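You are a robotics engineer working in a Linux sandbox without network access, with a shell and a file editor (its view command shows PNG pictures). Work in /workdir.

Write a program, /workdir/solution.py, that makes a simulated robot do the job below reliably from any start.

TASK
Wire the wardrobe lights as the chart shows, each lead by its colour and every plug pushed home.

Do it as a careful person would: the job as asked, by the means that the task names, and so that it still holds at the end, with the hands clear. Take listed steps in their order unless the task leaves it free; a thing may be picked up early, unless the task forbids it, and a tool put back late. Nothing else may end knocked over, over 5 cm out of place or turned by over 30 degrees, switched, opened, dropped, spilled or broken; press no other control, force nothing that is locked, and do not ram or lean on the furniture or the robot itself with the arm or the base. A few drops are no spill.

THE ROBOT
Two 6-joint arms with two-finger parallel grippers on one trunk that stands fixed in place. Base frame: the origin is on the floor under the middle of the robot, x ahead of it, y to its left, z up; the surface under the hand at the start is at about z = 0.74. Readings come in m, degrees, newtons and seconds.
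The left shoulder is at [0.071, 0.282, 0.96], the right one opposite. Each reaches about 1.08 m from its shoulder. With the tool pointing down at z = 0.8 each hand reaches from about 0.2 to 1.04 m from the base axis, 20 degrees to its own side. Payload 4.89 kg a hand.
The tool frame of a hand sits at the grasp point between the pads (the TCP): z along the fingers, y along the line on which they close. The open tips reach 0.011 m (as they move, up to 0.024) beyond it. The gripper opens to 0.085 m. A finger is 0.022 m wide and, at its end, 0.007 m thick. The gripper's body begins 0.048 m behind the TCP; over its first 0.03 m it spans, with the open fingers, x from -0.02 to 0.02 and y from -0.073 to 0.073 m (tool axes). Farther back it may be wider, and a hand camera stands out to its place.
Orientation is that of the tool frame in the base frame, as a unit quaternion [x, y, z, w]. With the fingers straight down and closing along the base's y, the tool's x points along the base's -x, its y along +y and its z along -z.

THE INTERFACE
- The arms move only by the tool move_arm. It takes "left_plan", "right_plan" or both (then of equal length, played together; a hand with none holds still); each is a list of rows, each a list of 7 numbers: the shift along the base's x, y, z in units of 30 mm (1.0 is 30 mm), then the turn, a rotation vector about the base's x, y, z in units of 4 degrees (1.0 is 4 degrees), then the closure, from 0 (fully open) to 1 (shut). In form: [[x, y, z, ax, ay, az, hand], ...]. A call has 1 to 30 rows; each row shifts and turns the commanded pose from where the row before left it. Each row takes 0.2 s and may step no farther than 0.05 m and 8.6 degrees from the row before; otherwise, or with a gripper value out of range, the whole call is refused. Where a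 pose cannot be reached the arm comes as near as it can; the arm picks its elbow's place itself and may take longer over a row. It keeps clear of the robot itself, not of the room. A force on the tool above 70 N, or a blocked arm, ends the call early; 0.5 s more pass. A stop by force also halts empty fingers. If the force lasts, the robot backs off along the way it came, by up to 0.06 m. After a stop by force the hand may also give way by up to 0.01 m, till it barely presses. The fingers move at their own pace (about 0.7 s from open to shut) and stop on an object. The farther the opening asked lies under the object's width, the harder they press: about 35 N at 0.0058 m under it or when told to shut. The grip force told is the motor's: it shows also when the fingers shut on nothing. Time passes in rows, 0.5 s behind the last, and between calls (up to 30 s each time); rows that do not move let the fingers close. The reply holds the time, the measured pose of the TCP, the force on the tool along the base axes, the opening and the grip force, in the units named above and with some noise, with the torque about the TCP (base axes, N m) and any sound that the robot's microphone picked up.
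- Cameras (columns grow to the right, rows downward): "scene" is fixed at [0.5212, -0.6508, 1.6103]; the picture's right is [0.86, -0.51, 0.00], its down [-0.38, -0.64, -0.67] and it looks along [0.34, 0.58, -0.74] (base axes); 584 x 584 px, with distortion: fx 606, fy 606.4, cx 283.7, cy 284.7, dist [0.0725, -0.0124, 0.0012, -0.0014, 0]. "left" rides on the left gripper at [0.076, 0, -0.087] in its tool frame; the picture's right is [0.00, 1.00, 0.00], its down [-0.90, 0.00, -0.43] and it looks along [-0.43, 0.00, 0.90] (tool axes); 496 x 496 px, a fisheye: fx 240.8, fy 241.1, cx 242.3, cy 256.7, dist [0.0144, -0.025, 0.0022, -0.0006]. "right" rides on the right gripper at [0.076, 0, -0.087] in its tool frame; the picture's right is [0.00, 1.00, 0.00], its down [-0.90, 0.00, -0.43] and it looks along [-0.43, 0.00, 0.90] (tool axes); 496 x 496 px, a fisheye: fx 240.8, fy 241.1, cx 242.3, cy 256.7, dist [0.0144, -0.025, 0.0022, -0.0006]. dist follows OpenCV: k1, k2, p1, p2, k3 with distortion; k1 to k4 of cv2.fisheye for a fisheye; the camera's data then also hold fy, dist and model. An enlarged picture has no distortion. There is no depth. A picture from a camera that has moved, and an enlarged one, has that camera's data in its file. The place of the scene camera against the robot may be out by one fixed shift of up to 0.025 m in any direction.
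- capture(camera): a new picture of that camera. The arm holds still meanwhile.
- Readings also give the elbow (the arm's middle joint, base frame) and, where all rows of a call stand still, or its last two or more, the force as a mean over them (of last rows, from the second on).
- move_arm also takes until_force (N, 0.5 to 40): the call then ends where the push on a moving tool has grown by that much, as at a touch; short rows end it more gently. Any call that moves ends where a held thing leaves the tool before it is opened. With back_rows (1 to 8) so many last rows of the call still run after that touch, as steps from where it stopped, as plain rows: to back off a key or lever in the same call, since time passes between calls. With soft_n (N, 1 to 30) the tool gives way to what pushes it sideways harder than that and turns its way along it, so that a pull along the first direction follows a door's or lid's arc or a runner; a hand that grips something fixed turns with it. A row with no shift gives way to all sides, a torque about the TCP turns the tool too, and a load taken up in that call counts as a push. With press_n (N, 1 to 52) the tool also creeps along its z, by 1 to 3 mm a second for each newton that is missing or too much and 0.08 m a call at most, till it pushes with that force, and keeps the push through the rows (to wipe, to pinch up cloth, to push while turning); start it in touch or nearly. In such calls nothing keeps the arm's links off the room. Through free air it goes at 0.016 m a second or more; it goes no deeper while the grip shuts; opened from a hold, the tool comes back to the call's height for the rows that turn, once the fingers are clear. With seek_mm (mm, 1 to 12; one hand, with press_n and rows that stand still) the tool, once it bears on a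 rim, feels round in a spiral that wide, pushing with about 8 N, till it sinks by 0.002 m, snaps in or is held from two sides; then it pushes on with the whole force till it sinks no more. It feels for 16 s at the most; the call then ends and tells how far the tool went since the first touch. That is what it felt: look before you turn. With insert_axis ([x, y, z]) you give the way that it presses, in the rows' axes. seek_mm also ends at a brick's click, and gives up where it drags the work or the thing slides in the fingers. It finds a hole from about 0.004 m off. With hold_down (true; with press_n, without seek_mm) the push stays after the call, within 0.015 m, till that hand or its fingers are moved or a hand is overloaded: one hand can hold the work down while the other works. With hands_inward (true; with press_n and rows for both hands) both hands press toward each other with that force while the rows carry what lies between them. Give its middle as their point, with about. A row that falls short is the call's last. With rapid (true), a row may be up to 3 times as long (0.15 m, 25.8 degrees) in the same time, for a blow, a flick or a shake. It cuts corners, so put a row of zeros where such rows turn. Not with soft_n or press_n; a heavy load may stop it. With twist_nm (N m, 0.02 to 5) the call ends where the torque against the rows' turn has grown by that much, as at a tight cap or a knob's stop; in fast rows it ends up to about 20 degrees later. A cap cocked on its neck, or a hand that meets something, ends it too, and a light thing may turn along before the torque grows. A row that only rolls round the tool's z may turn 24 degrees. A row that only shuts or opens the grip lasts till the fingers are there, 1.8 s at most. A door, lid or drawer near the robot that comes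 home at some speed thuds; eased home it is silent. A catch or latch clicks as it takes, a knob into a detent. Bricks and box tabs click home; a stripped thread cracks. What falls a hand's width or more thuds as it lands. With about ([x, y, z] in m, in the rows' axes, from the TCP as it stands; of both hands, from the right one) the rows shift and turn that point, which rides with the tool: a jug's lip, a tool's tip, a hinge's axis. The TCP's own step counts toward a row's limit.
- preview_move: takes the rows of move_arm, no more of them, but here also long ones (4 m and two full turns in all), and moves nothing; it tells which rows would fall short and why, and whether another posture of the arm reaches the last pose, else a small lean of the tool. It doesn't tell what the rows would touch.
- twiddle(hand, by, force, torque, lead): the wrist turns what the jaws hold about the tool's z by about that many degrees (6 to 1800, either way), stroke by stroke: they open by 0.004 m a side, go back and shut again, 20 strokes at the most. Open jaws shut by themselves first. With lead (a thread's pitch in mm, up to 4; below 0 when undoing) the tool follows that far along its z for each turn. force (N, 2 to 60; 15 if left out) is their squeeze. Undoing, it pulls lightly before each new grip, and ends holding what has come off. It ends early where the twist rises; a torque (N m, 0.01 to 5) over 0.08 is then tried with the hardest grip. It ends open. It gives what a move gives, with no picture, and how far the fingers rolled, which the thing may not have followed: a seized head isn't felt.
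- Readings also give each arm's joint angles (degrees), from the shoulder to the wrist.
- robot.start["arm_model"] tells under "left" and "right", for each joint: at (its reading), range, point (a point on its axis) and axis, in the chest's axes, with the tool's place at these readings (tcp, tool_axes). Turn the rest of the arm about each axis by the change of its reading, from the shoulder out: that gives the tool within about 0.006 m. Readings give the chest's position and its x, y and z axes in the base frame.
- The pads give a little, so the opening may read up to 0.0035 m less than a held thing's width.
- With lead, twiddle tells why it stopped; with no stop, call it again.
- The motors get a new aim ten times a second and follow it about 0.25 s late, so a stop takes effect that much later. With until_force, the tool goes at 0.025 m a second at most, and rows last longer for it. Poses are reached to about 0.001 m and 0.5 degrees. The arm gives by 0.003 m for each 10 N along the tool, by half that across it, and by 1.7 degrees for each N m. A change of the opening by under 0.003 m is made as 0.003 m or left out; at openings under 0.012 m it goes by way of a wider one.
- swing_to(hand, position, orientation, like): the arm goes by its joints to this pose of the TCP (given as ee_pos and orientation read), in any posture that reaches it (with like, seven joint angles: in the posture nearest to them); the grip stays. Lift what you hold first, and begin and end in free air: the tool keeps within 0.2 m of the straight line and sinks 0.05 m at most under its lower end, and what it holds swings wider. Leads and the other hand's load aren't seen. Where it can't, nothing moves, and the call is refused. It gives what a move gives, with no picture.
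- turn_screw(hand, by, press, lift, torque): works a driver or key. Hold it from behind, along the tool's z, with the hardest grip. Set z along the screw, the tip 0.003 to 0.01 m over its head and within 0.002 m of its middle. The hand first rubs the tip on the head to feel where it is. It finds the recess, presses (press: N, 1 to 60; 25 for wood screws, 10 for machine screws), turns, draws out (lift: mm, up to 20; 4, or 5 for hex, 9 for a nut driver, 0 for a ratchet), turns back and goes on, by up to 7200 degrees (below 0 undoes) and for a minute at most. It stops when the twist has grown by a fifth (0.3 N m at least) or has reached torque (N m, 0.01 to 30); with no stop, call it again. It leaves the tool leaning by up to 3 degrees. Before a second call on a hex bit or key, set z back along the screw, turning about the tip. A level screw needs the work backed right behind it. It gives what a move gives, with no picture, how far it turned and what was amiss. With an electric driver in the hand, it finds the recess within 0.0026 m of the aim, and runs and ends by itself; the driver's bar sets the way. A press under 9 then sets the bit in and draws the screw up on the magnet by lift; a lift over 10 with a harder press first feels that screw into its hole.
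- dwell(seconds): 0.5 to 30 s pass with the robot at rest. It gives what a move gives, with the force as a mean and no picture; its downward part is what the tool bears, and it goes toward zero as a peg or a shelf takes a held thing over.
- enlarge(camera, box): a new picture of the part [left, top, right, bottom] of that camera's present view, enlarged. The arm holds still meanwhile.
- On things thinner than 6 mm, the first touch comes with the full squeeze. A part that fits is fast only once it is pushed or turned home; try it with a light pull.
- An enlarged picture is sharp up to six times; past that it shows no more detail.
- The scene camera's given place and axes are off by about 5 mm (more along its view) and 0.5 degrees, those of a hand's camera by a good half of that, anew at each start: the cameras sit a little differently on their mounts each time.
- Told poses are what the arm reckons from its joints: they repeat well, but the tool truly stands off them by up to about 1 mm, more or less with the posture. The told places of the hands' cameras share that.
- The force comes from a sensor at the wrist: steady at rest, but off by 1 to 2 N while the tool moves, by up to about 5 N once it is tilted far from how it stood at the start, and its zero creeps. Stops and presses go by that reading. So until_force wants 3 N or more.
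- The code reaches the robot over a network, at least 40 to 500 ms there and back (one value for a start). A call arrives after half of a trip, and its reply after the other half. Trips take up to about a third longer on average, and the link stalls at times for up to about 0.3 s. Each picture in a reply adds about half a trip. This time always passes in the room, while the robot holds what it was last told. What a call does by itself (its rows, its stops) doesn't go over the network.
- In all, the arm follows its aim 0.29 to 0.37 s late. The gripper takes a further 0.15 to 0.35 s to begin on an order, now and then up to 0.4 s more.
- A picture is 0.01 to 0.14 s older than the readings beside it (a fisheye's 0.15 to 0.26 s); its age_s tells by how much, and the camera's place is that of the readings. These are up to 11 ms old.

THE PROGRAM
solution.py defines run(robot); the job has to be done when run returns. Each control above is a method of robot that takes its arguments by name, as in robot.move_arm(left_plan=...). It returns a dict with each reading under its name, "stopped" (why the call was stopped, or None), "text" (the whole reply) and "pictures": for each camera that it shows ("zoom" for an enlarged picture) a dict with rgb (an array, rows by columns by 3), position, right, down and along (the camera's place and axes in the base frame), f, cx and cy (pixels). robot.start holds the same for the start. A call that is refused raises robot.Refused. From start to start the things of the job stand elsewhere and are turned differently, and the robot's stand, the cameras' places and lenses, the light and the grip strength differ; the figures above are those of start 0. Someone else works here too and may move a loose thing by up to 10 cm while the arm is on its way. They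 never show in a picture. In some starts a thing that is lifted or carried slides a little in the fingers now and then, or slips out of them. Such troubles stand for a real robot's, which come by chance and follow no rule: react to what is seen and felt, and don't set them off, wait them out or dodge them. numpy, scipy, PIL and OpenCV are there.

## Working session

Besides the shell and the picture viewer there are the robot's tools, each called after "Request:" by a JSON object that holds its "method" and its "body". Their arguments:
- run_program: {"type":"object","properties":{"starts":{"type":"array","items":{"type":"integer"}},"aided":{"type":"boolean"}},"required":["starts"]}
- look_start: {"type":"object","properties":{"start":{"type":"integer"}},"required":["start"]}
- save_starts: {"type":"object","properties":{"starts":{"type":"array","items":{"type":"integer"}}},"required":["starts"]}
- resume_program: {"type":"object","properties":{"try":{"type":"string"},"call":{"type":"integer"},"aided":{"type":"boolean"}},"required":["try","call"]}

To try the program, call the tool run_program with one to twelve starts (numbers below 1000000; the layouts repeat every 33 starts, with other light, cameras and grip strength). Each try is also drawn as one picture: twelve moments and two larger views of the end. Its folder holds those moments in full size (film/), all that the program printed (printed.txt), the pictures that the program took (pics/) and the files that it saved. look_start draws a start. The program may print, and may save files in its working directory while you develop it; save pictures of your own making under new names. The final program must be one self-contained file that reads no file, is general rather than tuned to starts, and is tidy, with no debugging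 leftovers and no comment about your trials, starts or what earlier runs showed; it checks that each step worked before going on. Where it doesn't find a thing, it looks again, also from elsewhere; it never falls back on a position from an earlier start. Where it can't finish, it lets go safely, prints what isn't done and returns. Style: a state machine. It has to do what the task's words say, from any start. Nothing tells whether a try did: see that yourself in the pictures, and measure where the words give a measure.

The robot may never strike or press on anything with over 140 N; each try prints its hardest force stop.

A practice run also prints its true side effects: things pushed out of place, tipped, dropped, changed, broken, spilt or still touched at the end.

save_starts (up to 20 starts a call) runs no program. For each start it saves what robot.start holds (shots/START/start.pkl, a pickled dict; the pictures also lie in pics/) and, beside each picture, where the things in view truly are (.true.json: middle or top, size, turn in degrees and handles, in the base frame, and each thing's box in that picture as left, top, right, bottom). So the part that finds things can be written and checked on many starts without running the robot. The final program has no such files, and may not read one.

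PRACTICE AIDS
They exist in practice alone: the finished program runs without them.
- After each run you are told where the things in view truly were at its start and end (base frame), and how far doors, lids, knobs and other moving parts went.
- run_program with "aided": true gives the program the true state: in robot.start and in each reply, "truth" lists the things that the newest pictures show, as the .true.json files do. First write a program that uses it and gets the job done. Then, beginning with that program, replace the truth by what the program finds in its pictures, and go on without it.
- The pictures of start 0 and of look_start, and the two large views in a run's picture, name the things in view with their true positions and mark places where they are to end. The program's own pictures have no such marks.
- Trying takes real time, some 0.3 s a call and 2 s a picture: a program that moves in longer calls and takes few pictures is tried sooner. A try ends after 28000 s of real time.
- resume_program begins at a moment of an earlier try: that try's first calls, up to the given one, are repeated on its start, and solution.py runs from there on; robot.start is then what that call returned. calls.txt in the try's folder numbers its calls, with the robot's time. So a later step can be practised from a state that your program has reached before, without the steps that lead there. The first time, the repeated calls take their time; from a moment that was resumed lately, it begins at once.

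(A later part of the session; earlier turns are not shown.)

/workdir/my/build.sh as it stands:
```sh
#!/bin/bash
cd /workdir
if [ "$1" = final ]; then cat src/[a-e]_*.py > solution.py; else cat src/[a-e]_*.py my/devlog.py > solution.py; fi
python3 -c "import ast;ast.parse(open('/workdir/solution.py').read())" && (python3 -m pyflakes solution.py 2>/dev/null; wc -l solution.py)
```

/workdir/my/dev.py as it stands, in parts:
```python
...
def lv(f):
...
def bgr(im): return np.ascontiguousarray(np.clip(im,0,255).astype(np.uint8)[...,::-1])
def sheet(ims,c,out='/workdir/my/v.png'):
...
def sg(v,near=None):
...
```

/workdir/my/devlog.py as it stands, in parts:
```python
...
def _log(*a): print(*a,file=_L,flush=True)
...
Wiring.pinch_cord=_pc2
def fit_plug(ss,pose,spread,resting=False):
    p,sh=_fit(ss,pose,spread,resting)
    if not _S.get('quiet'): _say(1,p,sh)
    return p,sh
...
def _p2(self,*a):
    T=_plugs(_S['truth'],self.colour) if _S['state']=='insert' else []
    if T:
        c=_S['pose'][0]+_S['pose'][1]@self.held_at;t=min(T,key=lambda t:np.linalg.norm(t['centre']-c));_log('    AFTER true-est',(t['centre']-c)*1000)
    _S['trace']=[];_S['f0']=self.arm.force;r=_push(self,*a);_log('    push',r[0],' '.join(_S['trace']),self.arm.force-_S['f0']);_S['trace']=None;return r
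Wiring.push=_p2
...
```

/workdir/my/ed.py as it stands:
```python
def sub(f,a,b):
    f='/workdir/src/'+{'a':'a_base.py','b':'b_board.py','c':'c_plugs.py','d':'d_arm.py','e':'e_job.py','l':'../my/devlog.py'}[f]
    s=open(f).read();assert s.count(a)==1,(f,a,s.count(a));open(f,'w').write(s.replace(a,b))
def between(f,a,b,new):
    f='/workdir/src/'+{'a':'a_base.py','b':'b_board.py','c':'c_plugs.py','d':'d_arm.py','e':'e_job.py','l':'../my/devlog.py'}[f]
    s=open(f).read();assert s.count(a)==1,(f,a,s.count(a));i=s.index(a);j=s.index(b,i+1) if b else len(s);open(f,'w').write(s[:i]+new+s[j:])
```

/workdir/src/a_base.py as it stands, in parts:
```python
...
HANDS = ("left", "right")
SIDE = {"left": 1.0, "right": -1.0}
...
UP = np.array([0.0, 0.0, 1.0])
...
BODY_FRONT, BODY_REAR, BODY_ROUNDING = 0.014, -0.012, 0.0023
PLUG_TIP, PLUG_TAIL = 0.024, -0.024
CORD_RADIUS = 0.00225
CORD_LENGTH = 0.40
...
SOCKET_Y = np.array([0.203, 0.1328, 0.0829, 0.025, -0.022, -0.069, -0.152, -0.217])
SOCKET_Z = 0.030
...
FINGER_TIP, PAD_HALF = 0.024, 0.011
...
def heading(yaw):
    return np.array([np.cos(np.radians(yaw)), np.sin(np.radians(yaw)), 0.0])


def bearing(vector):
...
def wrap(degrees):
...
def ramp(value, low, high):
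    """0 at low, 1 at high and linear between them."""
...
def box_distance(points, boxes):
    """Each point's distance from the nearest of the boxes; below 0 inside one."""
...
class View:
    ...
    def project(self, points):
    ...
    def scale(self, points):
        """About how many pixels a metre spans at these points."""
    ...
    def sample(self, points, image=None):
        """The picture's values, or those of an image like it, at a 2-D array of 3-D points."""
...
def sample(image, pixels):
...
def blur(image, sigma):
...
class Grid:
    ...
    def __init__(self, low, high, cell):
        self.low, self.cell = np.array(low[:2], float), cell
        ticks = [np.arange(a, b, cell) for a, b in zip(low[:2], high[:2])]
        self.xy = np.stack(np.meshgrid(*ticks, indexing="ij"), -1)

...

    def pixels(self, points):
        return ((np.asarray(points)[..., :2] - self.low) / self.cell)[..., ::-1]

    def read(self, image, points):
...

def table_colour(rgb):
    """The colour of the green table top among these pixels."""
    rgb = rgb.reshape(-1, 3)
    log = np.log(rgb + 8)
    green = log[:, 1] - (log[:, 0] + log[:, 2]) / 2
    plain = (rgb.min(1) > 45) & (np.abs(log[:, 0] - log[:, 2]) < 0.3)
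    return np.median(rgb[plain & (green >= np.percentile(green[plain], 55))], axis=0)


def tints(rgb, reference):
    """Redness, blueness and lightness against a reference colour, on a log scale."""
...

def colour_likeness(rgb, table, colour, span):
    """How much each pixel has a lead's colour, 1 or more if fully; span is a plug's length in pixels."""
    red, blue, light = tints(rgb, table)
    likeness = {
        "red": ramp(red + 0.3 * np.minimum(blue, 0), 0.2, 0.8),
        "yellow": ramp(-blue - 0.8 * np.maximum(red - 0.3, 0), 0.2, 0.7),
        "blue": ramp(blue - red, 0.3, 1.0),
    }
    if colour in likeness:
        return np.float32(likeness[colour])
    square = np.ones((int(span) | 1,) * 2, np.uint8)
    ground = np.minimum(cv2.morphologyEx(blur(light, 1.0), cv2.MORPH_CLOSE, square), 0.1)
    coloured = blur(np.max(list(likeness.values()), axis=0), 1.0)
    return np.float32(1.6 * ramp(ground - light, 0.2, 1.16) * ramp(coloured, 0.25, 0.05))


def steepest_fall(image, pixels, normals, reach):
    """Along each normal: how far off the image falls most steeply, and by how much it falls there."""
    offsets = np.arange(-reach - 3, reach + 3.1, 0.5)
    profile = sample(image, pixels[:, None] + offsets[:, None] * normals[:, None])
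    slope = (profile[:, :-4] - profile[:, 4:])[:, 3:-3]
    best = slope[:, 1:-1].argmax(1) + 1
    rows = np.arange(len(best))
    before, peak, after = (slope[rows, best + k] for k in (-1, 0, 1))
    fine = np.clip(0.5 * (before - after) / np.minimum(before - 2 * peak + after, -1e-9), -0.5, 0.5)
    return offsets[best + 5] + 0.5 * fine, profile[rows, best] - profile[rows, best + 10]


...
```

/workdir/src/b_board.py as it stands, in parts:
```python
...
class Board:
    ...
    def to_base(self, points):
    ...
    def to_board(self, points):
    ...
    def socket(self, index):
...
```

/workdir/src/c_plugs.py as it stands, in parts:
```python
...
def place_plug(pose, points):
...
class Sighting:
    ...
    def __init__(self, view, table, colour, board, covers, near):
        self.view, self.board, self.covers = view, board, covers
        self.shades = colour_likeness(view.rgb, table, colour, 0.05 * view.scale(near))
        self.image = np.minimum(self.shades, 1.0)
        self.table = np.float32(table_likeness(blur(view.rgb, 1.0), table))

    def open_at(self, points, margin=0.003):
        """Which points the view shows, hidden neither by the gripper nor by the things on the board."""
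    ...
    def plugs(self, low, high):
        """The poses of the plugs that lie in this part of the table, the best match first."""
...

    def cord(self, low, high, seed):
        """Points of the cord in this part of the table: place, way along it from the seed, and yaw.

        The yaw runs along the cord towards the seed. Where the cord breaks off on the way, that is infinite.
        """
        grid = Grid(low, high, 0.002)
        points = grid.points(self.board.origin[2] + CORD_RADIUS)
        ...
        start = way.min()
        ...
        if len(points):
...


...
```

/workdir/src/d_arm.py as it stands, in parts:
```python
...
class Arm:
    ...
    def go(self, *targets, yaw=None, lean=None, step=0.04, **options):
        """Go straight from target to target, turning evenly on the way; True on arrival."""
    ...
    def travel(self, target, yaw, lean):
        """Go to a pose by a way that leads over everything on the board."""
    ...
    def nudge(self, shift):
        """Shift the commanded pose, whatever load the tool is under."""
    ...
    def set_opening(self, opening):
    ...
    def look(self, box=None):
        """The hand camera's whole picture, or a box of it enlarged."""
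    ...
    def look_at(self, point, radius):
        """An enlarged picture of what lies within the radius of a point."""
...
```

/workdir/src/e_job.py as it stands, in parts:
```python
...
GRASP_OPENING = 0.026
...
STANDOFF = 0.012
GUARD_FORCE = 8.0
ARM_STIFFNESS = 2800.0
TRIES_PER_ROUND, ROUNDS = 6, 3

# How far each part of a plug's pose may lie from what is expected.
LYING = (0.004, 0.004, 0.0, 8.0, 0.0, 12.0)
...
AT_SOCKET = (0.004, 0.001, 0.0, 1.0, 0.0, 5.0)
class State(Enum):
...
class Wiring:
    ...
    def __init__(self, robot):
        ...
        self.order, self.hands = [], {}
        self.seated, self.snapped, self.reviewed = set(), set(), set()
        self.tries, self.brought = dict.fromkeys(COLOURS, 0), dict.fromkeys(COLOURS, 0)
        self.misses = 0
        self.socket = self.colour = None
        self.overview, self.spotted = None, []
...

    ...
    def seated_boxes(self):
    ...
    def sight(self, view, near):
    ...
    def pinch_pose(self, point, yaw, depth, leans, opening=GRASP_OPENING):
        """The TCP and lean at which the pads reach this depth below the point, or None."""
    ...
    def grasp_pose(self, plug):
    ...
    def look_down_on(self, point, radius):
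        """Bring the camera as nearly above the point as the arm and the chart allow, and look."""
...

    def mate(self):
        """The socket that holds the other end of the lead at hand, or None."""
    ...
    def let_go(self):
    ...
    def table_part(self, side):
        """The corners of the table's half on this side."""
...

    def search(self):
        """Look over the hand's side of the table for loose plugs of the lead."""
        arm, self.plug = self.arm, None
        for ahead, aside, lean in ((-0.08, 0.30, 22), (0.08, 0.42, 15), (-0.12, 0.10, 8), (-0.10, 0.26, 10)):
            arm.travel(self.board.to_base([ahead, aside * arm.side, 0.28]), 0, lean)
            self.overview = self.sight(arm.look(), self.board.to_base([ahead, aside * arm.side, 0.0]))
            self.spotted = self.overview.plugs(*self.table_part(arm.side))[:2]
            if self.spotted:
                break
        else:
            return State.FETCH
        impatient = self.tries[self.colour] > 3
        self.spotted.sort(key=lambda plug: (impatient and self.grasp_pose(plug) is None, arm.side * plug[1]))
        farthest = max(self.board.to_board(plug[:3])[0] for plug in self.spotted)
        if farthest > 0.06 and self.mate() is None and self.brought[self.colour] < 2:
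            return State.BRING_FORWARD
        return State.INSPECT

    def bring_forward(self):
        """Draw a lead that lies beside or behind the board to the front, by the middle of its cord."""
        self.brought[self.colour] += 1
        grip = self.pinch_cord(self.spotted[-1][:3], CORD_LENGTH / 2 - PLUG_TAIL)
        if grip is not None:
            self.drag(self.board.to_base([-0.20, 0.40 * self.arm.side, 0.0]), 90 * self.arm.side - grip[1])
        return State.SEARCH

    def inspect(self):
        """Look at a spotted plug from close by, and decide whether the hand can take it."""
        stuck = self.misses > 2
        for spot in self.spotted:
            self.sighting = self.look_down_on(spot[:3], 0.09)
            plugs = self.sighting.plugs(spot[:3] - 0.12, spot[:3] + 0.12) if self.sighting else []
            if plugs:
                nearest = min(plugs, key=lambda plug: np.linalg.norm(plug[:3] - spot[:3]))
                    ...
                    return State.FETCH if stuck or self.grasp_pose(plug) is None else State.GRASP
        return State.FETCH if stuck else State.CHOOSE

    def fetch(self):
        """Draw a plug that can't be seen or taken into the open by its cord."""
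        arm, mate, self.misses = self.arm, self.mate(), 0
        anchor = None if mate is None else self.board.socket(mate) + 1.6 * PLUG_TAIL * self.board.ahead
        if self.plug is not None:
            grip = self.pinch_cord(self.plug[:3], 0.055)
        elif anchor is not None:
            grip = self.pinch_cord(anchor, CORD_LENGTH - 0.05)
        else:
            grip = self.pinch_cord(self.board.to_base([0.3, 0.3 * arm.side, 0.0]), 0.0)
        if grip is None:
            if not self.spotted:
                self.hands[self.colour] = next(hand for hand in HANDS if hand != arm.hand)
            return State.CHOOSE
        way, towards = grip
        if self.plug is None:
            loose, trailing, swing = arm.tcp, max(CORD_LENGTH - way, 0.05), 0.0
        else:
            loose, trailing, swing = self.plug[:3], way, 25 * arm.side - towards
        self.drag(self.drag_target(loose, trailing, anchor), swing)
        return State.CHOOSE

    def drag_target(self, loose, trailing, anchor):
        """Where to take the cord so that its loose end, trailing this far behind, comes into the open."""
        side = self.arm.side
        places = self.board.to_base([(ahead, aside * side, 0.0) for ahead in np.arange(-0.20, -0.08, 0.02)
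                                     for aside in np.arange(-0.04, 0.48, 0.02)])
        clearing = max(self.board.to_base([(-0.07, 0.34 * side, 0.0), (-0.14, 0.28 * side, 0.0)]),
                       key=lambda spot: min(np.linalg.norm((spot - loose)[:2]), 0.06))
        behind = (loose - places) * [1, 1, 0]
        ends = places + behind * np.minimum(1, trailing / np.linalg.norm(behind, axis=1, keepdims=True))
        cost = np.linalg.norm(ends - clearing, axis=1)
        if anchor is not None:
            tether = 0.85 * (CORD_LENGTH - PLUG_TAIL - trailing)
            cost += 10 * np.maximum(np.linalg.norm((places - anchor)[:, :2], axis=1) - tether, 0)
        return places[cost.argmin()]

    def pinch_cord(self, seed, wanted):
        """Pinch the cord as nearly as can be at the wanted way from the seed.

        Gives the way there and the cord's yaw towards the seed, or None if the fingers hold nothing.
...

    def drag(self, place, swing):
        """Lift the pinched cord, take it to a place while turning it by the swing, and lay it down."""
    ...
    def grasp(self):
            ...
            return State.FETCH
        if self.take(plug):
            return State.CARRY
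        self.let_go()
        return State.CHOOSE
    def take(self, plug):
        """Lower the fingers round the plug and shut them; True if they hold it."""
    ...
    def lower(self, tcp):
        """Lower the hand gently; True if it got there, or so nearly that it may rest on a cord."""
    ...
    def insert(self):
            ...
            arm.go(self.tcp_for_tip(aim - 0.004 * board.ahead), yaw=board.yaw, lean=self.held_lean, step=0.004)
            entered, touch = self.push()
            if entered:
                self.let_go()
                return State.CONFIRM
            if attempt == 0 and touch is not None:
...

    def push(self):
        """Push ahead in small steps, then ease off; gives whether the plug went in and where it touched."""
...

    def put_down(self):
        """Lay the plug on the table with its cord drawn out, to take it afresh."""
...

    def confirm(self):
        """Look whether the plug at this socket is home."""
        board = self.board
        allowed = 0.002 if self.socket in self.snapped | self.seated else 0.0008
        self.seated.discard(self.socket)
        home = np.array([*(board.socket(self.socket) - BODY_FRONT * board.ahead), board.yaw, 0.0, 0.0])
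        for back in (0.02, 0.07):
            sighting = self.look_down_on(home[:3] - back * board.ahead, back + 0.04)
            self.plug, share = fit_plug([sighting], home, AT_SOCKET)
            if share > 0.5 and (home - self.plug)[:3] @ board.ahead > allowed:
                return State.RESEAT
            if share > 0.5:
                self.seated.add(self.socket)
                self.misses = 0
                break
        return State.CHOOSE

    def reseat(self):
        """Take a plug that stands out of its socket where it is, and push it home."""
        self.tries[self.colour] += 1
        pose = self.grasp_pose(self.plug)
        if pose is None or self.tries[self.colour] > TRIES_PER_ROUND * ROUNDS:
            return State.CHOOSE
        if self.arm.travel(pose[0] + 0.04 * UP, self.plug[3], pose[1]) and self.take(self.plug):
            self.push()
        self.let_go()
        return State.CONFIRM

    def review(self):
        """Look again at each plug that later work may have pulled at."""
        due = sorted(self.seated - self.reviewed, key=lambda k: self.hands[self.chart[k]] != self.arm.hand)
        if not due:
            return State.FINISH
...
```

View /workdir/my/v2.png

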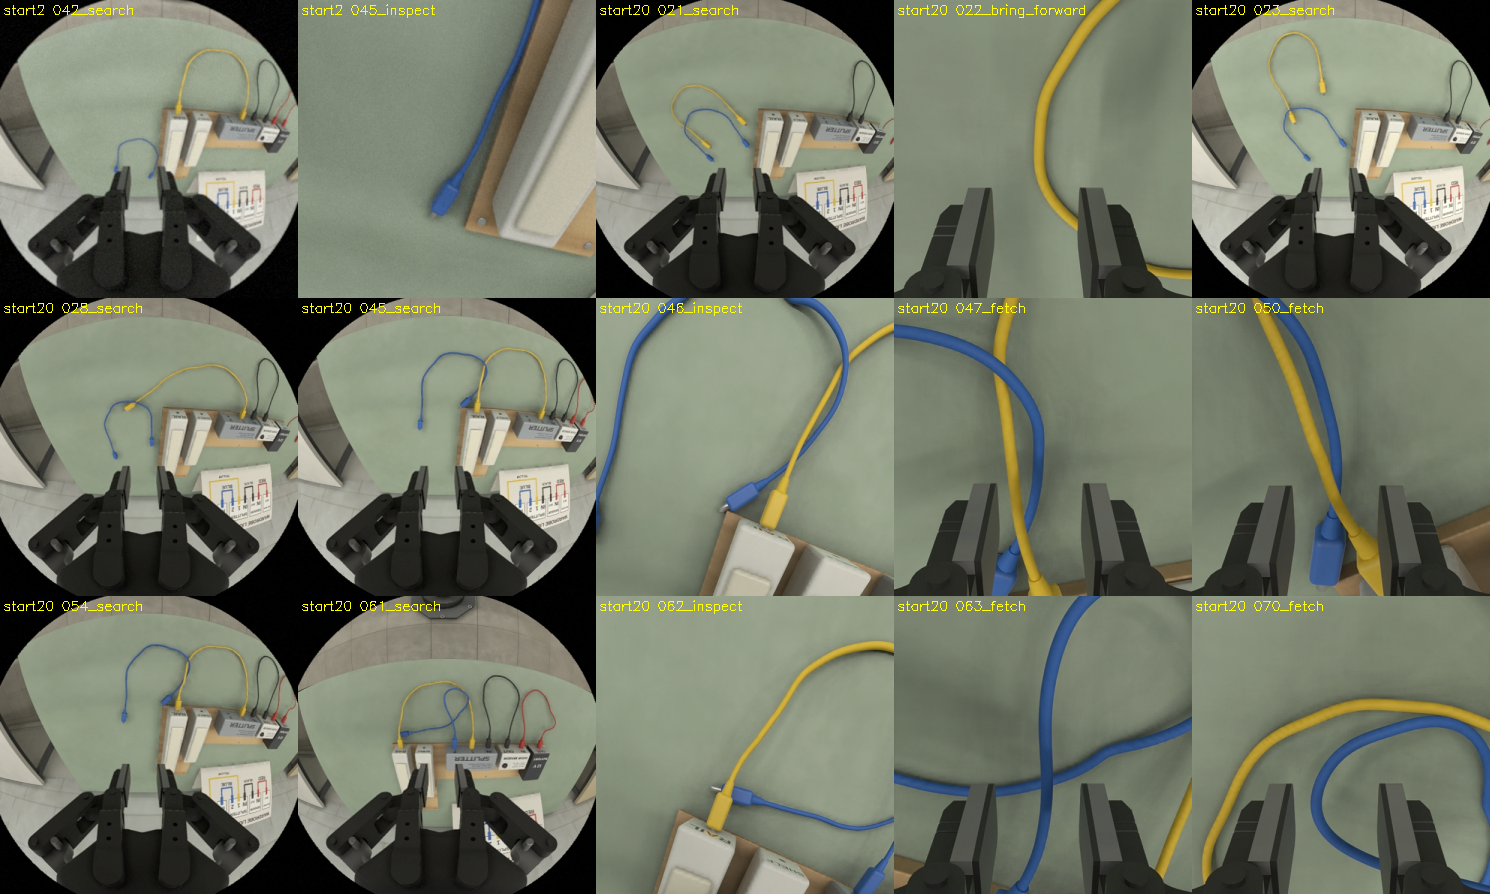

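```bash
cd /workdir; cat > my/t19.py <<'E'
exec(open('/workdir/my/dev.py').read())
ims=[]
for a in sys.argv[1:]:
    r,n=a.split(':');v=lv(glob.glob(f'runs/{r}/v{int(n):03d}_*')[0]);b=Board(*v.board);side=SIDE[v.hand]
    s=sg(v,b.to_base([-0.08,0.3*side,0]))
    c=b.origin+np.array([[-0.30,-0.12*side,0],[0.35,0.75*side,0]]);lo,hi=c.min(0),c.max(0)
    pl=s.plugs(lo,hi);pts,ways,yaws=s.cord(lo,hi,pl[0][:3] if pl else b.origin)
    im=cv2.resize(bgr(v.rgb),None,fx=2,fy=2,interpolation=cv2.INTER_CUBIC);im2=cv2.resize(bgr(np.dstack([s.image]*3)*255),None,fx=2,fy=2)
    for p,w in zip(v.project(pts),ways): cv2.circle(im,tuple((p*2+.5).round().astype(int)),1,(255,0,255) if w<9 else (0,255,255),-1)
    print(a,len(pl),len(pts),s.image.max())
    ims+=[im[50:650,200:800],im2[50:650,200:800]]
sheet(ims[::2]+ims[1::2],len(ims)//2)
E
python3 my/t19.py 010_start2:42 010_start20:61
```

```text
010_start2:42 1 0 1.0
010_start20:61 1 157 1.0
```

View /workdir/my/v.png

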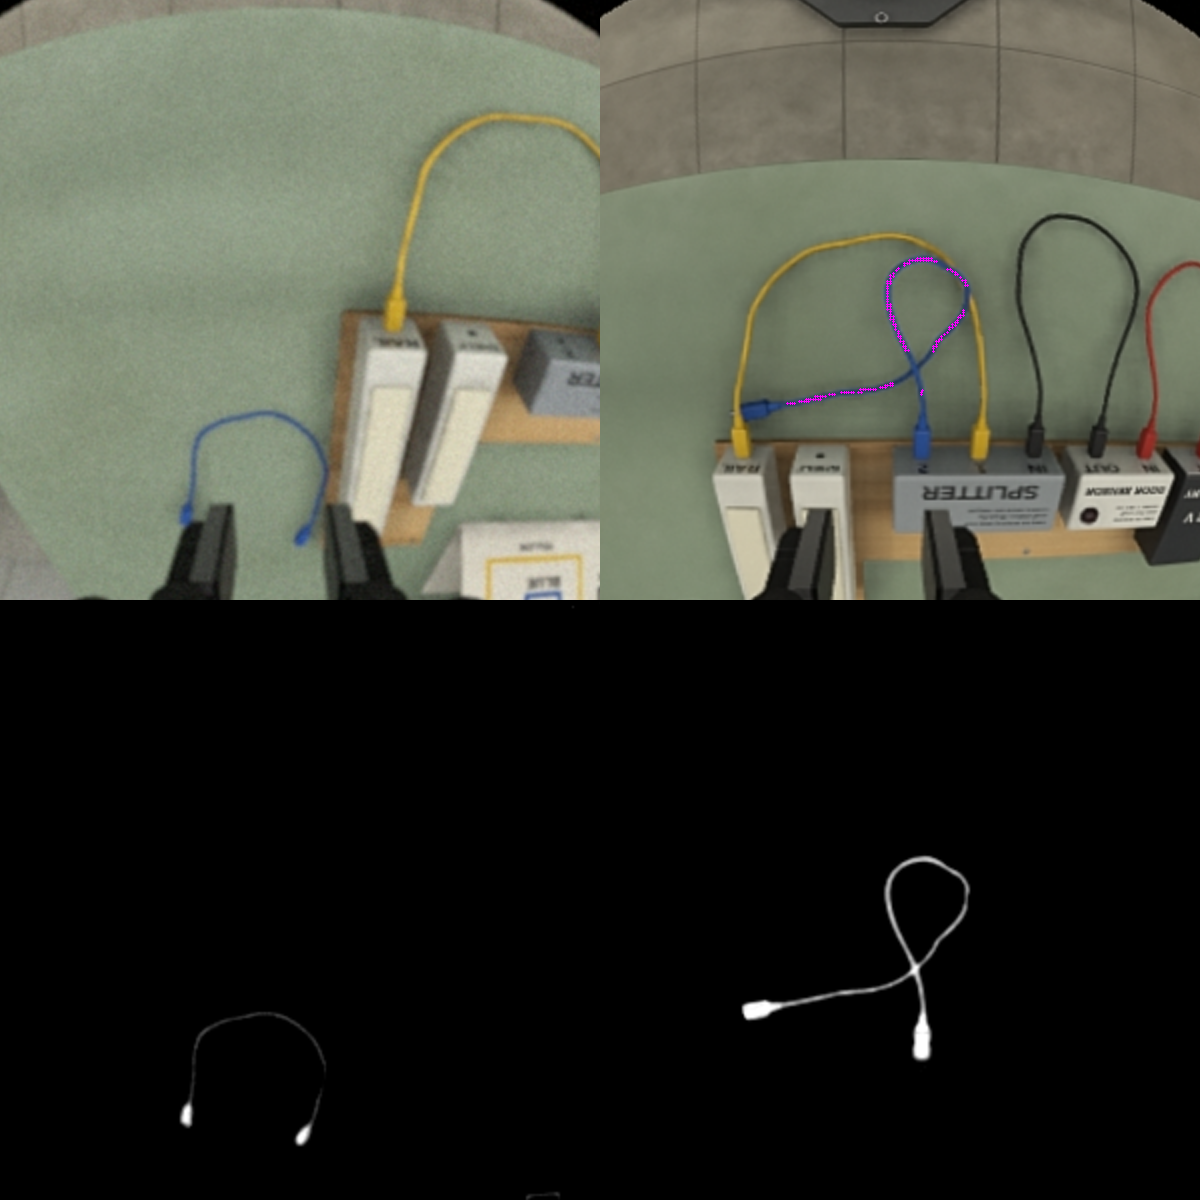

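```bash
cd /workdir; python3 - <<'E'
exec(open('my/ed.py').read())
sub('a','''    return np.array([np.cos(np.radians(yaw)), np.sin(np.radians(yaw)), 0.0])''','''    angle = np.radians(yaw)
    return np.stack([np.cos(angle), np.sin(angle), np.zeros_like(angle)], -1)''')
between('a','def colour_likeness','def steepest_fall','''def lead_likeness(rgb, table, span):
    """For each lead, how much each pixel has its colour, 1 or more if fully.

    span is a plug's length in pixels.
    """
    red, blue, light = tints(rgb, table)
    likeness = {
        "red": ramp(red + 0.3 * np.minimum(blue, 0), 0.2, 0.8),
        "yellow": ramp(-blue - 0.8 * np.maximum(red - 0.3, 0), 0.2, 0.7),
        "blue": ramp(blue - red, 0.2, 0.9),
    }
    square = np.ones((int(span) | 1,) * 2, np.uint8)
    ground = np.minimum(cv2.morphologyEx(blur(light, 1.0), cv2.MORPH_CLOSE, square), 0.1)
    coloured = blur(np.max(list(likeness.values()), axis=0), 1.0)
    likeness["black"] = 1.6 * ramp(ground - light, 0.2, 1.16) * ramp(coloured, 0.25, 0.05)
    return {colour: np.float32(image) for colour, image in likeness.items()}


''')
between('a','''
    def pixels(self, points):''','''

def table_colour''','')
sub('a','''        self.low, self.cell = np.array(low[:2], float), cell
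''','''        self.low = np.array(low[:2], float)
''')
sub('c','''        self.shades = colour_likeness(view.rgb, table, colour, 0.05 * view.scale(near))
        self.image = np.minimum(self.shades, 1.0)
''','''        likeness = lead_likeness(view.rgb, table, 0.05 * view.scale(near))
        self.shades, self.image = likeness[colour], np.minimum(likeness[colour], 1.0)
        self.leads = np.float32(ramp(np.max(list(likeness.values()), axis=0), 0.15, 0.5))
''')
between('c','    def cord(self','def fit_plug','''    def follow_cord(self, plug):
        """Follow the cord from a plug: its points, the way along it to each, and its yaw back to the plug."""
        tail, eye = place_plug(plug, (PLUG_TAIL, 0, 0)), self.view.eye
        point = eye + (tail - eye) * (self.board.origin[2] + CORD_RADIUS - eye[2]) / (tail[2] - eye[2])
        yaw, bends, step, lost, found = plug[3] + 180, np.arange(-45, 46, 5), 0.004, 0, []
        for way in np.arange(step, CORD_LENGTH - 0.02, step):
            rays = point + heading(yaw + bends)[:, None] * np.arange(0.003, 0.017, 0.002)[:, None]
            colour = self.view.sample(rays, self.image) * self.open_at(rays, 0.001)
            best = ((colour.mean(1) + 0.03) * (1 - 0.006 * np.abs(bends))).argmax()
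            yaw += bends[best]
            point = point + step * heading(yaw)
            lost = 0 if colour[best].mean() > 0.1 else lost + 1
            if lost > 6:
                break
            if colour[best].min() > 0.1:
                found.append([*point, way, wrap(yaw + 180)])
        found = np.reshape(found, (-1, 5))
        return found[:, :3], found[:, 3], found[:, 4]

    def under_fingers(self, points, yaws, image, across):
        """The image's mean along lines as long as the pads are wide, so far to the side of each point."""
        ahead, aside = np.reshape(np.meshgrid(np.linspace(-0.012, 0.012, 9), across), (2, -1, 1))
        spots = points[:, None] + heading(yaws)[:, None] * ahead + heading(yaws + 90)[:, None] * aside
        return self.view.sample(spots, image).mean(1)

    def clutter(self, points, yaws):
        """How much of any lead lies where the fingers would come down beside the cord at these points."""
        across = np.outer((1, -1), np.arange(0.008, 0.022, 0.002)).ravel()
        return self.under_fingers(points, yaws, self.leads, across)

    def cord_near(self, point, yaw):
        """A place close to the point, and a yaw close to this one, at which the cord lies free; or None."""
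        ahead, aside, yaws = np.reshape(np.meshgrid((-0.015, 0.0, 0.015), np.arange(-0.024, 0.025, 0.001),
                                                    yaw + np.arange(-30, 31, 10)), (3, -1))
        points = point + np.outer(ahead, heading(yaw)) + np.outer(aside, heading(yaw + 90))
        cord = self.under_fingers(points, yaws, self.image, np.linspace(-0.002, 0.002, 5))
        score = cord - 4 * self.clutter(points, yaws) - 8 * np.hypot(ahead, aside) - 0.003 * np.abs(yaws - yaw)
        best = score.argmax()
        return (points[best], yaws[best]) if score[best] > 0.2 else None


''')
between('e','    def search','    def inspect','''    def search(self):
        """Look over the hand's side of the table for loose plugs of the lead, from elsewhere after a miss."""
        arm, self.plug = self.arm, None
        for ahead, aside, lean in np.roll(OUTLOOKS, 1 - self.misses, axis=0):
            arm.travel(self.board.to_base([ahead, aside * arm.side, 0.28]), 0, lean)
            self.overview = self.sight(arm.look(), self.board.to_base([ahead, aside * arm.side, 0.0]))
            self.spotted = self.overview.plugs(*self.table_part(arm.side))[:2 if self.mate() is None else 1]
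            if self.spotted:
                break
        else:
            if self.mate() is None:
                self.hands[self.colour] = next(hand for hand in HANDS if hand != arm.hand)
                return State.CHOOSE
            arm.travel(self.board.to_base([-0.12, SOCKET_Y[self.mate()], 0.28]), 0, 8)
            self.overview = self.sight(arm.look(), self.board.socket(self.mate()))
            return State.FETCH
        self.spotted.sort(key=lambda plug: (self.misses > 5 and self.grasp_pose(plug) is None, arm.side * plug[1]))
        farthest = max(self.board.to_board(plug[:3])[0] for plug in self.spotted)
        if farthest > 0.06 and self.mate() is None and self.brought[self.colour] < 3:
            return State.BRING_FORWARD
        return State.INSPECT

    def bring_forward(self):
        """Draw a lead that lies beside or behind the board to the front, by the middle of its cord."""
        self.brought[self.colour] += 1
        grip = self.pinch_cord(self.spotted[-1], CORD_LENGTH / 2)
        if grip is None:
            self.misses += 1
        else:
            self.drag(self.board.to_base([-0.20, 0.40 * self.arm.side, 0.0]), 90 * self.arm.side - grip[1])
        return State.SEARCH

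''')
sub('e','stuck = self.misses > 2','stuck = self.misses % 3 == 0')
sub('e','''        return State.FETCH if stuck else State.CHOOSE
''','''        self.plug = self.spotted[0]
        return State.FETCH if stuck or self.grasp_pose(self.plug) is None else State.CHOOSE
''')
between('e','    def fetch','    def drag(','''    def fetch(self):
        """Draw a plug that can't be seen or taken into the open by its cord."""
        grip = self.pinch_cord(self.plug, 0.03)
        if grip is not None:
            way, towards = grip
            loose = self.arm.tcp + way * heading(towards) if self.plug is None else self.plug[:3]
            place = self.drag_target(loose, way)
            self.drag(place, np.clip(bearing(loose - place), -70, 70) - towards)
        return State.CHOOSE

    def drag_target(self, loose, way):
        """Where to take the cord so that the plug, this far along it, trails into the open."""
        board, side, mate = self.board, self.arm.side, self.mate()
        places = board.to_base([(ahead, aside * side, 0.0) for ahead in np.arange(-0.20, -0.08, 0.02)
                                for aside in np.arange(-0.14, 0.48, 0.02)])
        pull = (places - loose) * [1, 1, 0]
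        lengths = np.linalg.norm(pull, axis=1) + 1e-6
        moved = np.maximum(lengths - way + PLUG_TAIL, 0)
        ends = board.to_board(loose + pull * (moved / lengths)[:, None]) * [1, 1, 0] + SOCKET_Z * UP
        room = np.minimum(box_distance(ends, board.boxes + self.seated_boxes()), 0.08)
        cost = 0.15 * np.linalg.norm(ends - [-0.07, 0.34 * side, 0.0], axis=1) - room - 0.5 * np.minimum(moved, 0.06)
        if mate is not None:
            stretch = np.linalg.norm((places - place_plug(self.home(mate), (PLUG_TAIL, 0, 0)))[:, :2], axis=1)
            cost += 10 * np.maximum(stretch - 0.85 * (CORD_LENGTH - way), 0)
        return places[cost.argmin()]

    def cord_from(self, plug):
        """The cord as it shows from each known end: points, ways to them from this plug, yaws towards it."""
        others = [spot for spot in self.spotted if plug is None or np.linalg.norm(spot[:3] - plug[:3]) > 0.02]
        others += [] if self.mate() is None else [self.home(self.mate())]
        parts = [] if plug is None else [self.overview.follow_cord(plug)]
        for points, ways, yaws in map(self.overview.follow_cord, others):
            parts.append((points, CORD_LENGTH - ways, yaws + 180))
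        return [np.concatenate(column) for column in zip(*parts)]

    def pinch_cord(self, plug, wanted):
        """Pinch the cord at a free place, as nearly as can be at the wanted way from the plug.

        Gives the way there and the cord's yaw towards the plug, or None if the fingers hold nothing.
        """
        arm, depth = self.arm, CORD_RADIUS - 0.0005
        points, ways, yaws = self.cord_from(plug)
        if not len(points):
            return None
        cost = np.abs(ways - wanted) + 2 * self.overview.clutter(points, yaws) + (ways < 0.02)
        for tried in self.pinched:
            cost += 0.08 * (np.linalg.norm(points - tried, axis=1) < 0.025)
        for k in np.argsort(cost):
            yaw = min(wrap(yaws[k]), wrap(yaws[k] + 180), key=abs)
            pose = self.pinch_pose(points[k], yaw, depth, CORD_LEANS, GRASP_OPENING + 0.008)
            if pose is not None:
                break
        else:
            return None
        self.pinched.append(points[k])
        if not arm.travel(pose[0] + 0.035 * UP, yaw, pose[1]):
            return None
        spot = self.sight(arm.look_at(points[k], 0.05), points[k]).cord_near(points[k], yaw)
        pose = spot and self.pinch_pose(*spot, depth, CORD_LEANS)
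        if pose is None:
            return None
        arm.go(pose[0] + 0.03 * UP, yaw=spot[1], lean=pose[1])
        if self.lower(pose[0]):
            arm.set_opening(0.0)
            if 0.0008 < arm.opening < 2 * CORD_RADIUS + 0.001:
                return ways[k], yaws[k] + spot[1] - yaw
        self.let_go()
        return None

''')
sub('e','''    def mate(self):''','''    def home(self, socket):
        """The pose of a plug that is home in this socket."""
        return np.array([*(self.board.socket(socket) - BODY_FRONT * self.board.ahead), self.board.yaw, 0.0, 0.0])

    def mate(self):''')
sub('e','''# How far each part of a plug's''','''CORD_LEANS = (8, 20, 30)

# Where a hand looks over its side of the table from: ahead and aside of the board, and its lean.
OUTLOOKS = ((-0.08, 0.30, 22), (0.06, 0.42, 15), (-0.12, 0.10, 8), (-0.10, 0.26, 10))

# How far each part of a plug's''')
sub('e','''ROUNDS = 6, 3

''','''ROUNDS = 7, 3
''')
sub('e','''        self.seated, self.snapped, self.reviewed = set(), set(), set()
''','''        self.seated, self.reviewed = set(), set()
        self.allowed_gap = {}
''')
sub('e','''        self.misses = 0
        self.socket =''','''        self.misses, self.pinched = 0, []
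        self.socket =''')
sub('e','''        if self.take(plug):
            return State.CARRY
''','''        if self.take(plug):
            return State.CARRY
''')
sub('e','''            entered, touch = self.push()
            if entered:
                self.let_go()
''','''            snapped, entered, touch = self.push(RIM_FORCE)
            if snapped or entered:
                self.allowed_gap[self.socket] = 0.0015 if snapped else -np.inf
                self.let_go()
''')
between('e','    def push','    def put_down','''    def push(self, limit):
        """Push ahead in small steps, harder than the limit only on a plug that sinks in, then ease off.

        Gives whether the plug snapped home, whether it sank in at all, and where it first touched.
        """
        arm, ahead = self.arm, self.board.ahead
        unloaded, touch = arm.force, None
        for _ in range(25):
            moved = arm.nudge(0.002 * ahead)
            snapped, load, depth = "snap" in arm.heard, (unloaded - arm.force) @ ahead, arm.tcp @ ahead
            touch = depth if touch is None and load > 2.5 else touch
            sunk = 0.0 if touch is None else depth - touch
            if snapped or not moved or load > (PUSH_FORCE if sunk > 0.0015 else limit):
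                break
        if snapped:
            arm.nudge(0.004 * ahead)
        arm.nudge(-max((unloaded - arm.force) @ ahead, 0.0) / ARM_STIFFNESS * ahead)
        return snapped, sunk > 0.006, touch

''')
sub('e','GUARD_FORCE = 8.0\n','GUARD_FORCE, RIM_FORCE, PUSH_FORCE = 8.0, 22.0, 45.0\n')
between('e','    def confirm','    def review','''    def confirm(self):
        """Look whether the plug at this socket is home."""
        self.seated.discard(self.socket)
        board, home = self.board, self.home(self.socket)
        for back in (0.02, 0.07):
            sighting = self.look_down_on(home[:3] - back * board.ahead, back + 0.04)
            self.plug, share = fit_plug([sighting], home, AT_SOCKET)
            gap = (home - self.plug)[:3] @ board.ahead
            if share > 0.5 and gap > self.allowed_gap[self.socket]:
                return State.RESEAT
            if share > 0.5:
                self.seated.add(self.socket)
                self.allowed_gap[self.socket] = max(gap + 0.0008, 0.0015)
                self.misses, self.pinched = 0, []
                break
        return State.CHOOSE

    def reseat(self):
        """Push a plug that stands out of its socket home by its shoulders, holding it by the sleeve."""
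        arm = self.arm
        self.tries[self.colour] += 1
        pose = self.pinch_pose(place_plug(self.plug, (BODY_REAR - PAD_HALF - 0.002, 0, 0)), self.plug[3], 0.009, (0,))
        if pose is None or self.tries[self.colour] > TRIES_PER_ROUND * ROUNDS:
            return State.CHOOSE
        if arm.travel(pose[0] + 0.03 * UP, self.plug[3], pose[1]) and self.lower(pose[0]):
            arm.set_opening(0.0)
            self.push(PUSH_FORCE - 10)
            self.allowed_gap[self.socket] = 0.0025
        self.let_go()
        return State.CONFIRM

''')
sub('l',"_log('    push',r[0],","_log('    push',r[0] or r[1],")
E
my/build.sh
cat > my/t19.py <<'E'
exec(open('/workdir/my/dev.py').read())
ims=[]
fs=[]
for a in sys.argv[1:]:
    r,ns=a.split(':')
    for n in ns.split(','): fs+=glob.glob(f'runs/{r}/v{int(n):03d}_*')
for f in fs:
    v=lv(f);b=Board(*v.board);side=SIDE[v.hand]
    s=sg(v,b.to_base([-0.08,0.3*side,0]))
    c=b.origin+np.array([[-0.30,-0.12*side,0],[0.35,0.75*side,0]]);lo,hi=c.min(0),c.max(0)
    pl=s.plugs(lo,hi)[:2]
    ch=['red','red','black','black','yellow','blue','blue','yellow']
    pl+=[np.r_[b.socket(k)-[0.014,0,0],0,0,0] for k in v.seated if ch[k]==v.colour]
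    im=cv2.resize(bgr(v.rgb),None,fx=2,fy=2,interpolation=cv2.INTER_CUBIC);o=[];P=[]
    for i,p in enumerate(pl):
        pts,ways,yaws=s.follow_cord(p)
        if not len(pts): o.append(None);continue
        cl=s.clutter(pts,yaws);o.append((len(pts),round(ways.max(),2)));P.append(v.project(pts))
        for u,w in zip(v.project(pts),cl): cv2.circle(im,tuple((u*2+.5+[4*i-2,0]).round().astype(int)),1,[(255,0,255),(255,255,255),(0,255,0)][i] if w<0.03 else (0,0,0),-1)
    print(f[5:],o)
    c=np.clip(np.concatenate(P).mean(0)*2,190,992-190).astype(int) if P else (496,496)
    ims+=[im[c[1]-190:c[1]+190,c[0]-190:c[0]+190]]
sheet(ims,4)
E
python3 my/t19.py 010_start2:42,30 010_start20:61,45,21,33 010_start24:30,10 010_start16:31,33 009_start16:45,54
```

```text
1409 solution.py
010_start2/v042_search.pkl [(94, np.float64(0.38))]
010_start2/v030_search.pkl [(82, np.float64(0.38)), (80, np.float64(0.38))]
010_start20/v061_search.pkl [(84, np.float64(0.35)), (88, np.float64(0.38))]
010_start20/v045_search.pkl [(86, np.float64(0.38)), (83, np.float64(0.38))]
010_start20/v021_search.pkl [(88, np.float64(0.38)), (88, np.float64(0.38))]
010_start20/v033_search.pkl [(91, np.float64(0.38)), (92, np.float64(0.38))]
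010_start24/v030_search.pkl [(32, np.float64(0.13))]
010_start24/v010_search.pkl [(94, np.float64(0.38)), (94, np.float64(0.38))]
010_start16/v031_search.pkl [(72, np.float64(0.3))]
010_start16/v033_search.pkl [(72, np.float64(0.3))]
009_start16/v045_search.pkl [(60, np.float64(0.28)), (43, np.float64(0.19))]
009_start16/v054_search.pkl [(24, np.float64(0.1)), (68, np.float64(0.3))]
```

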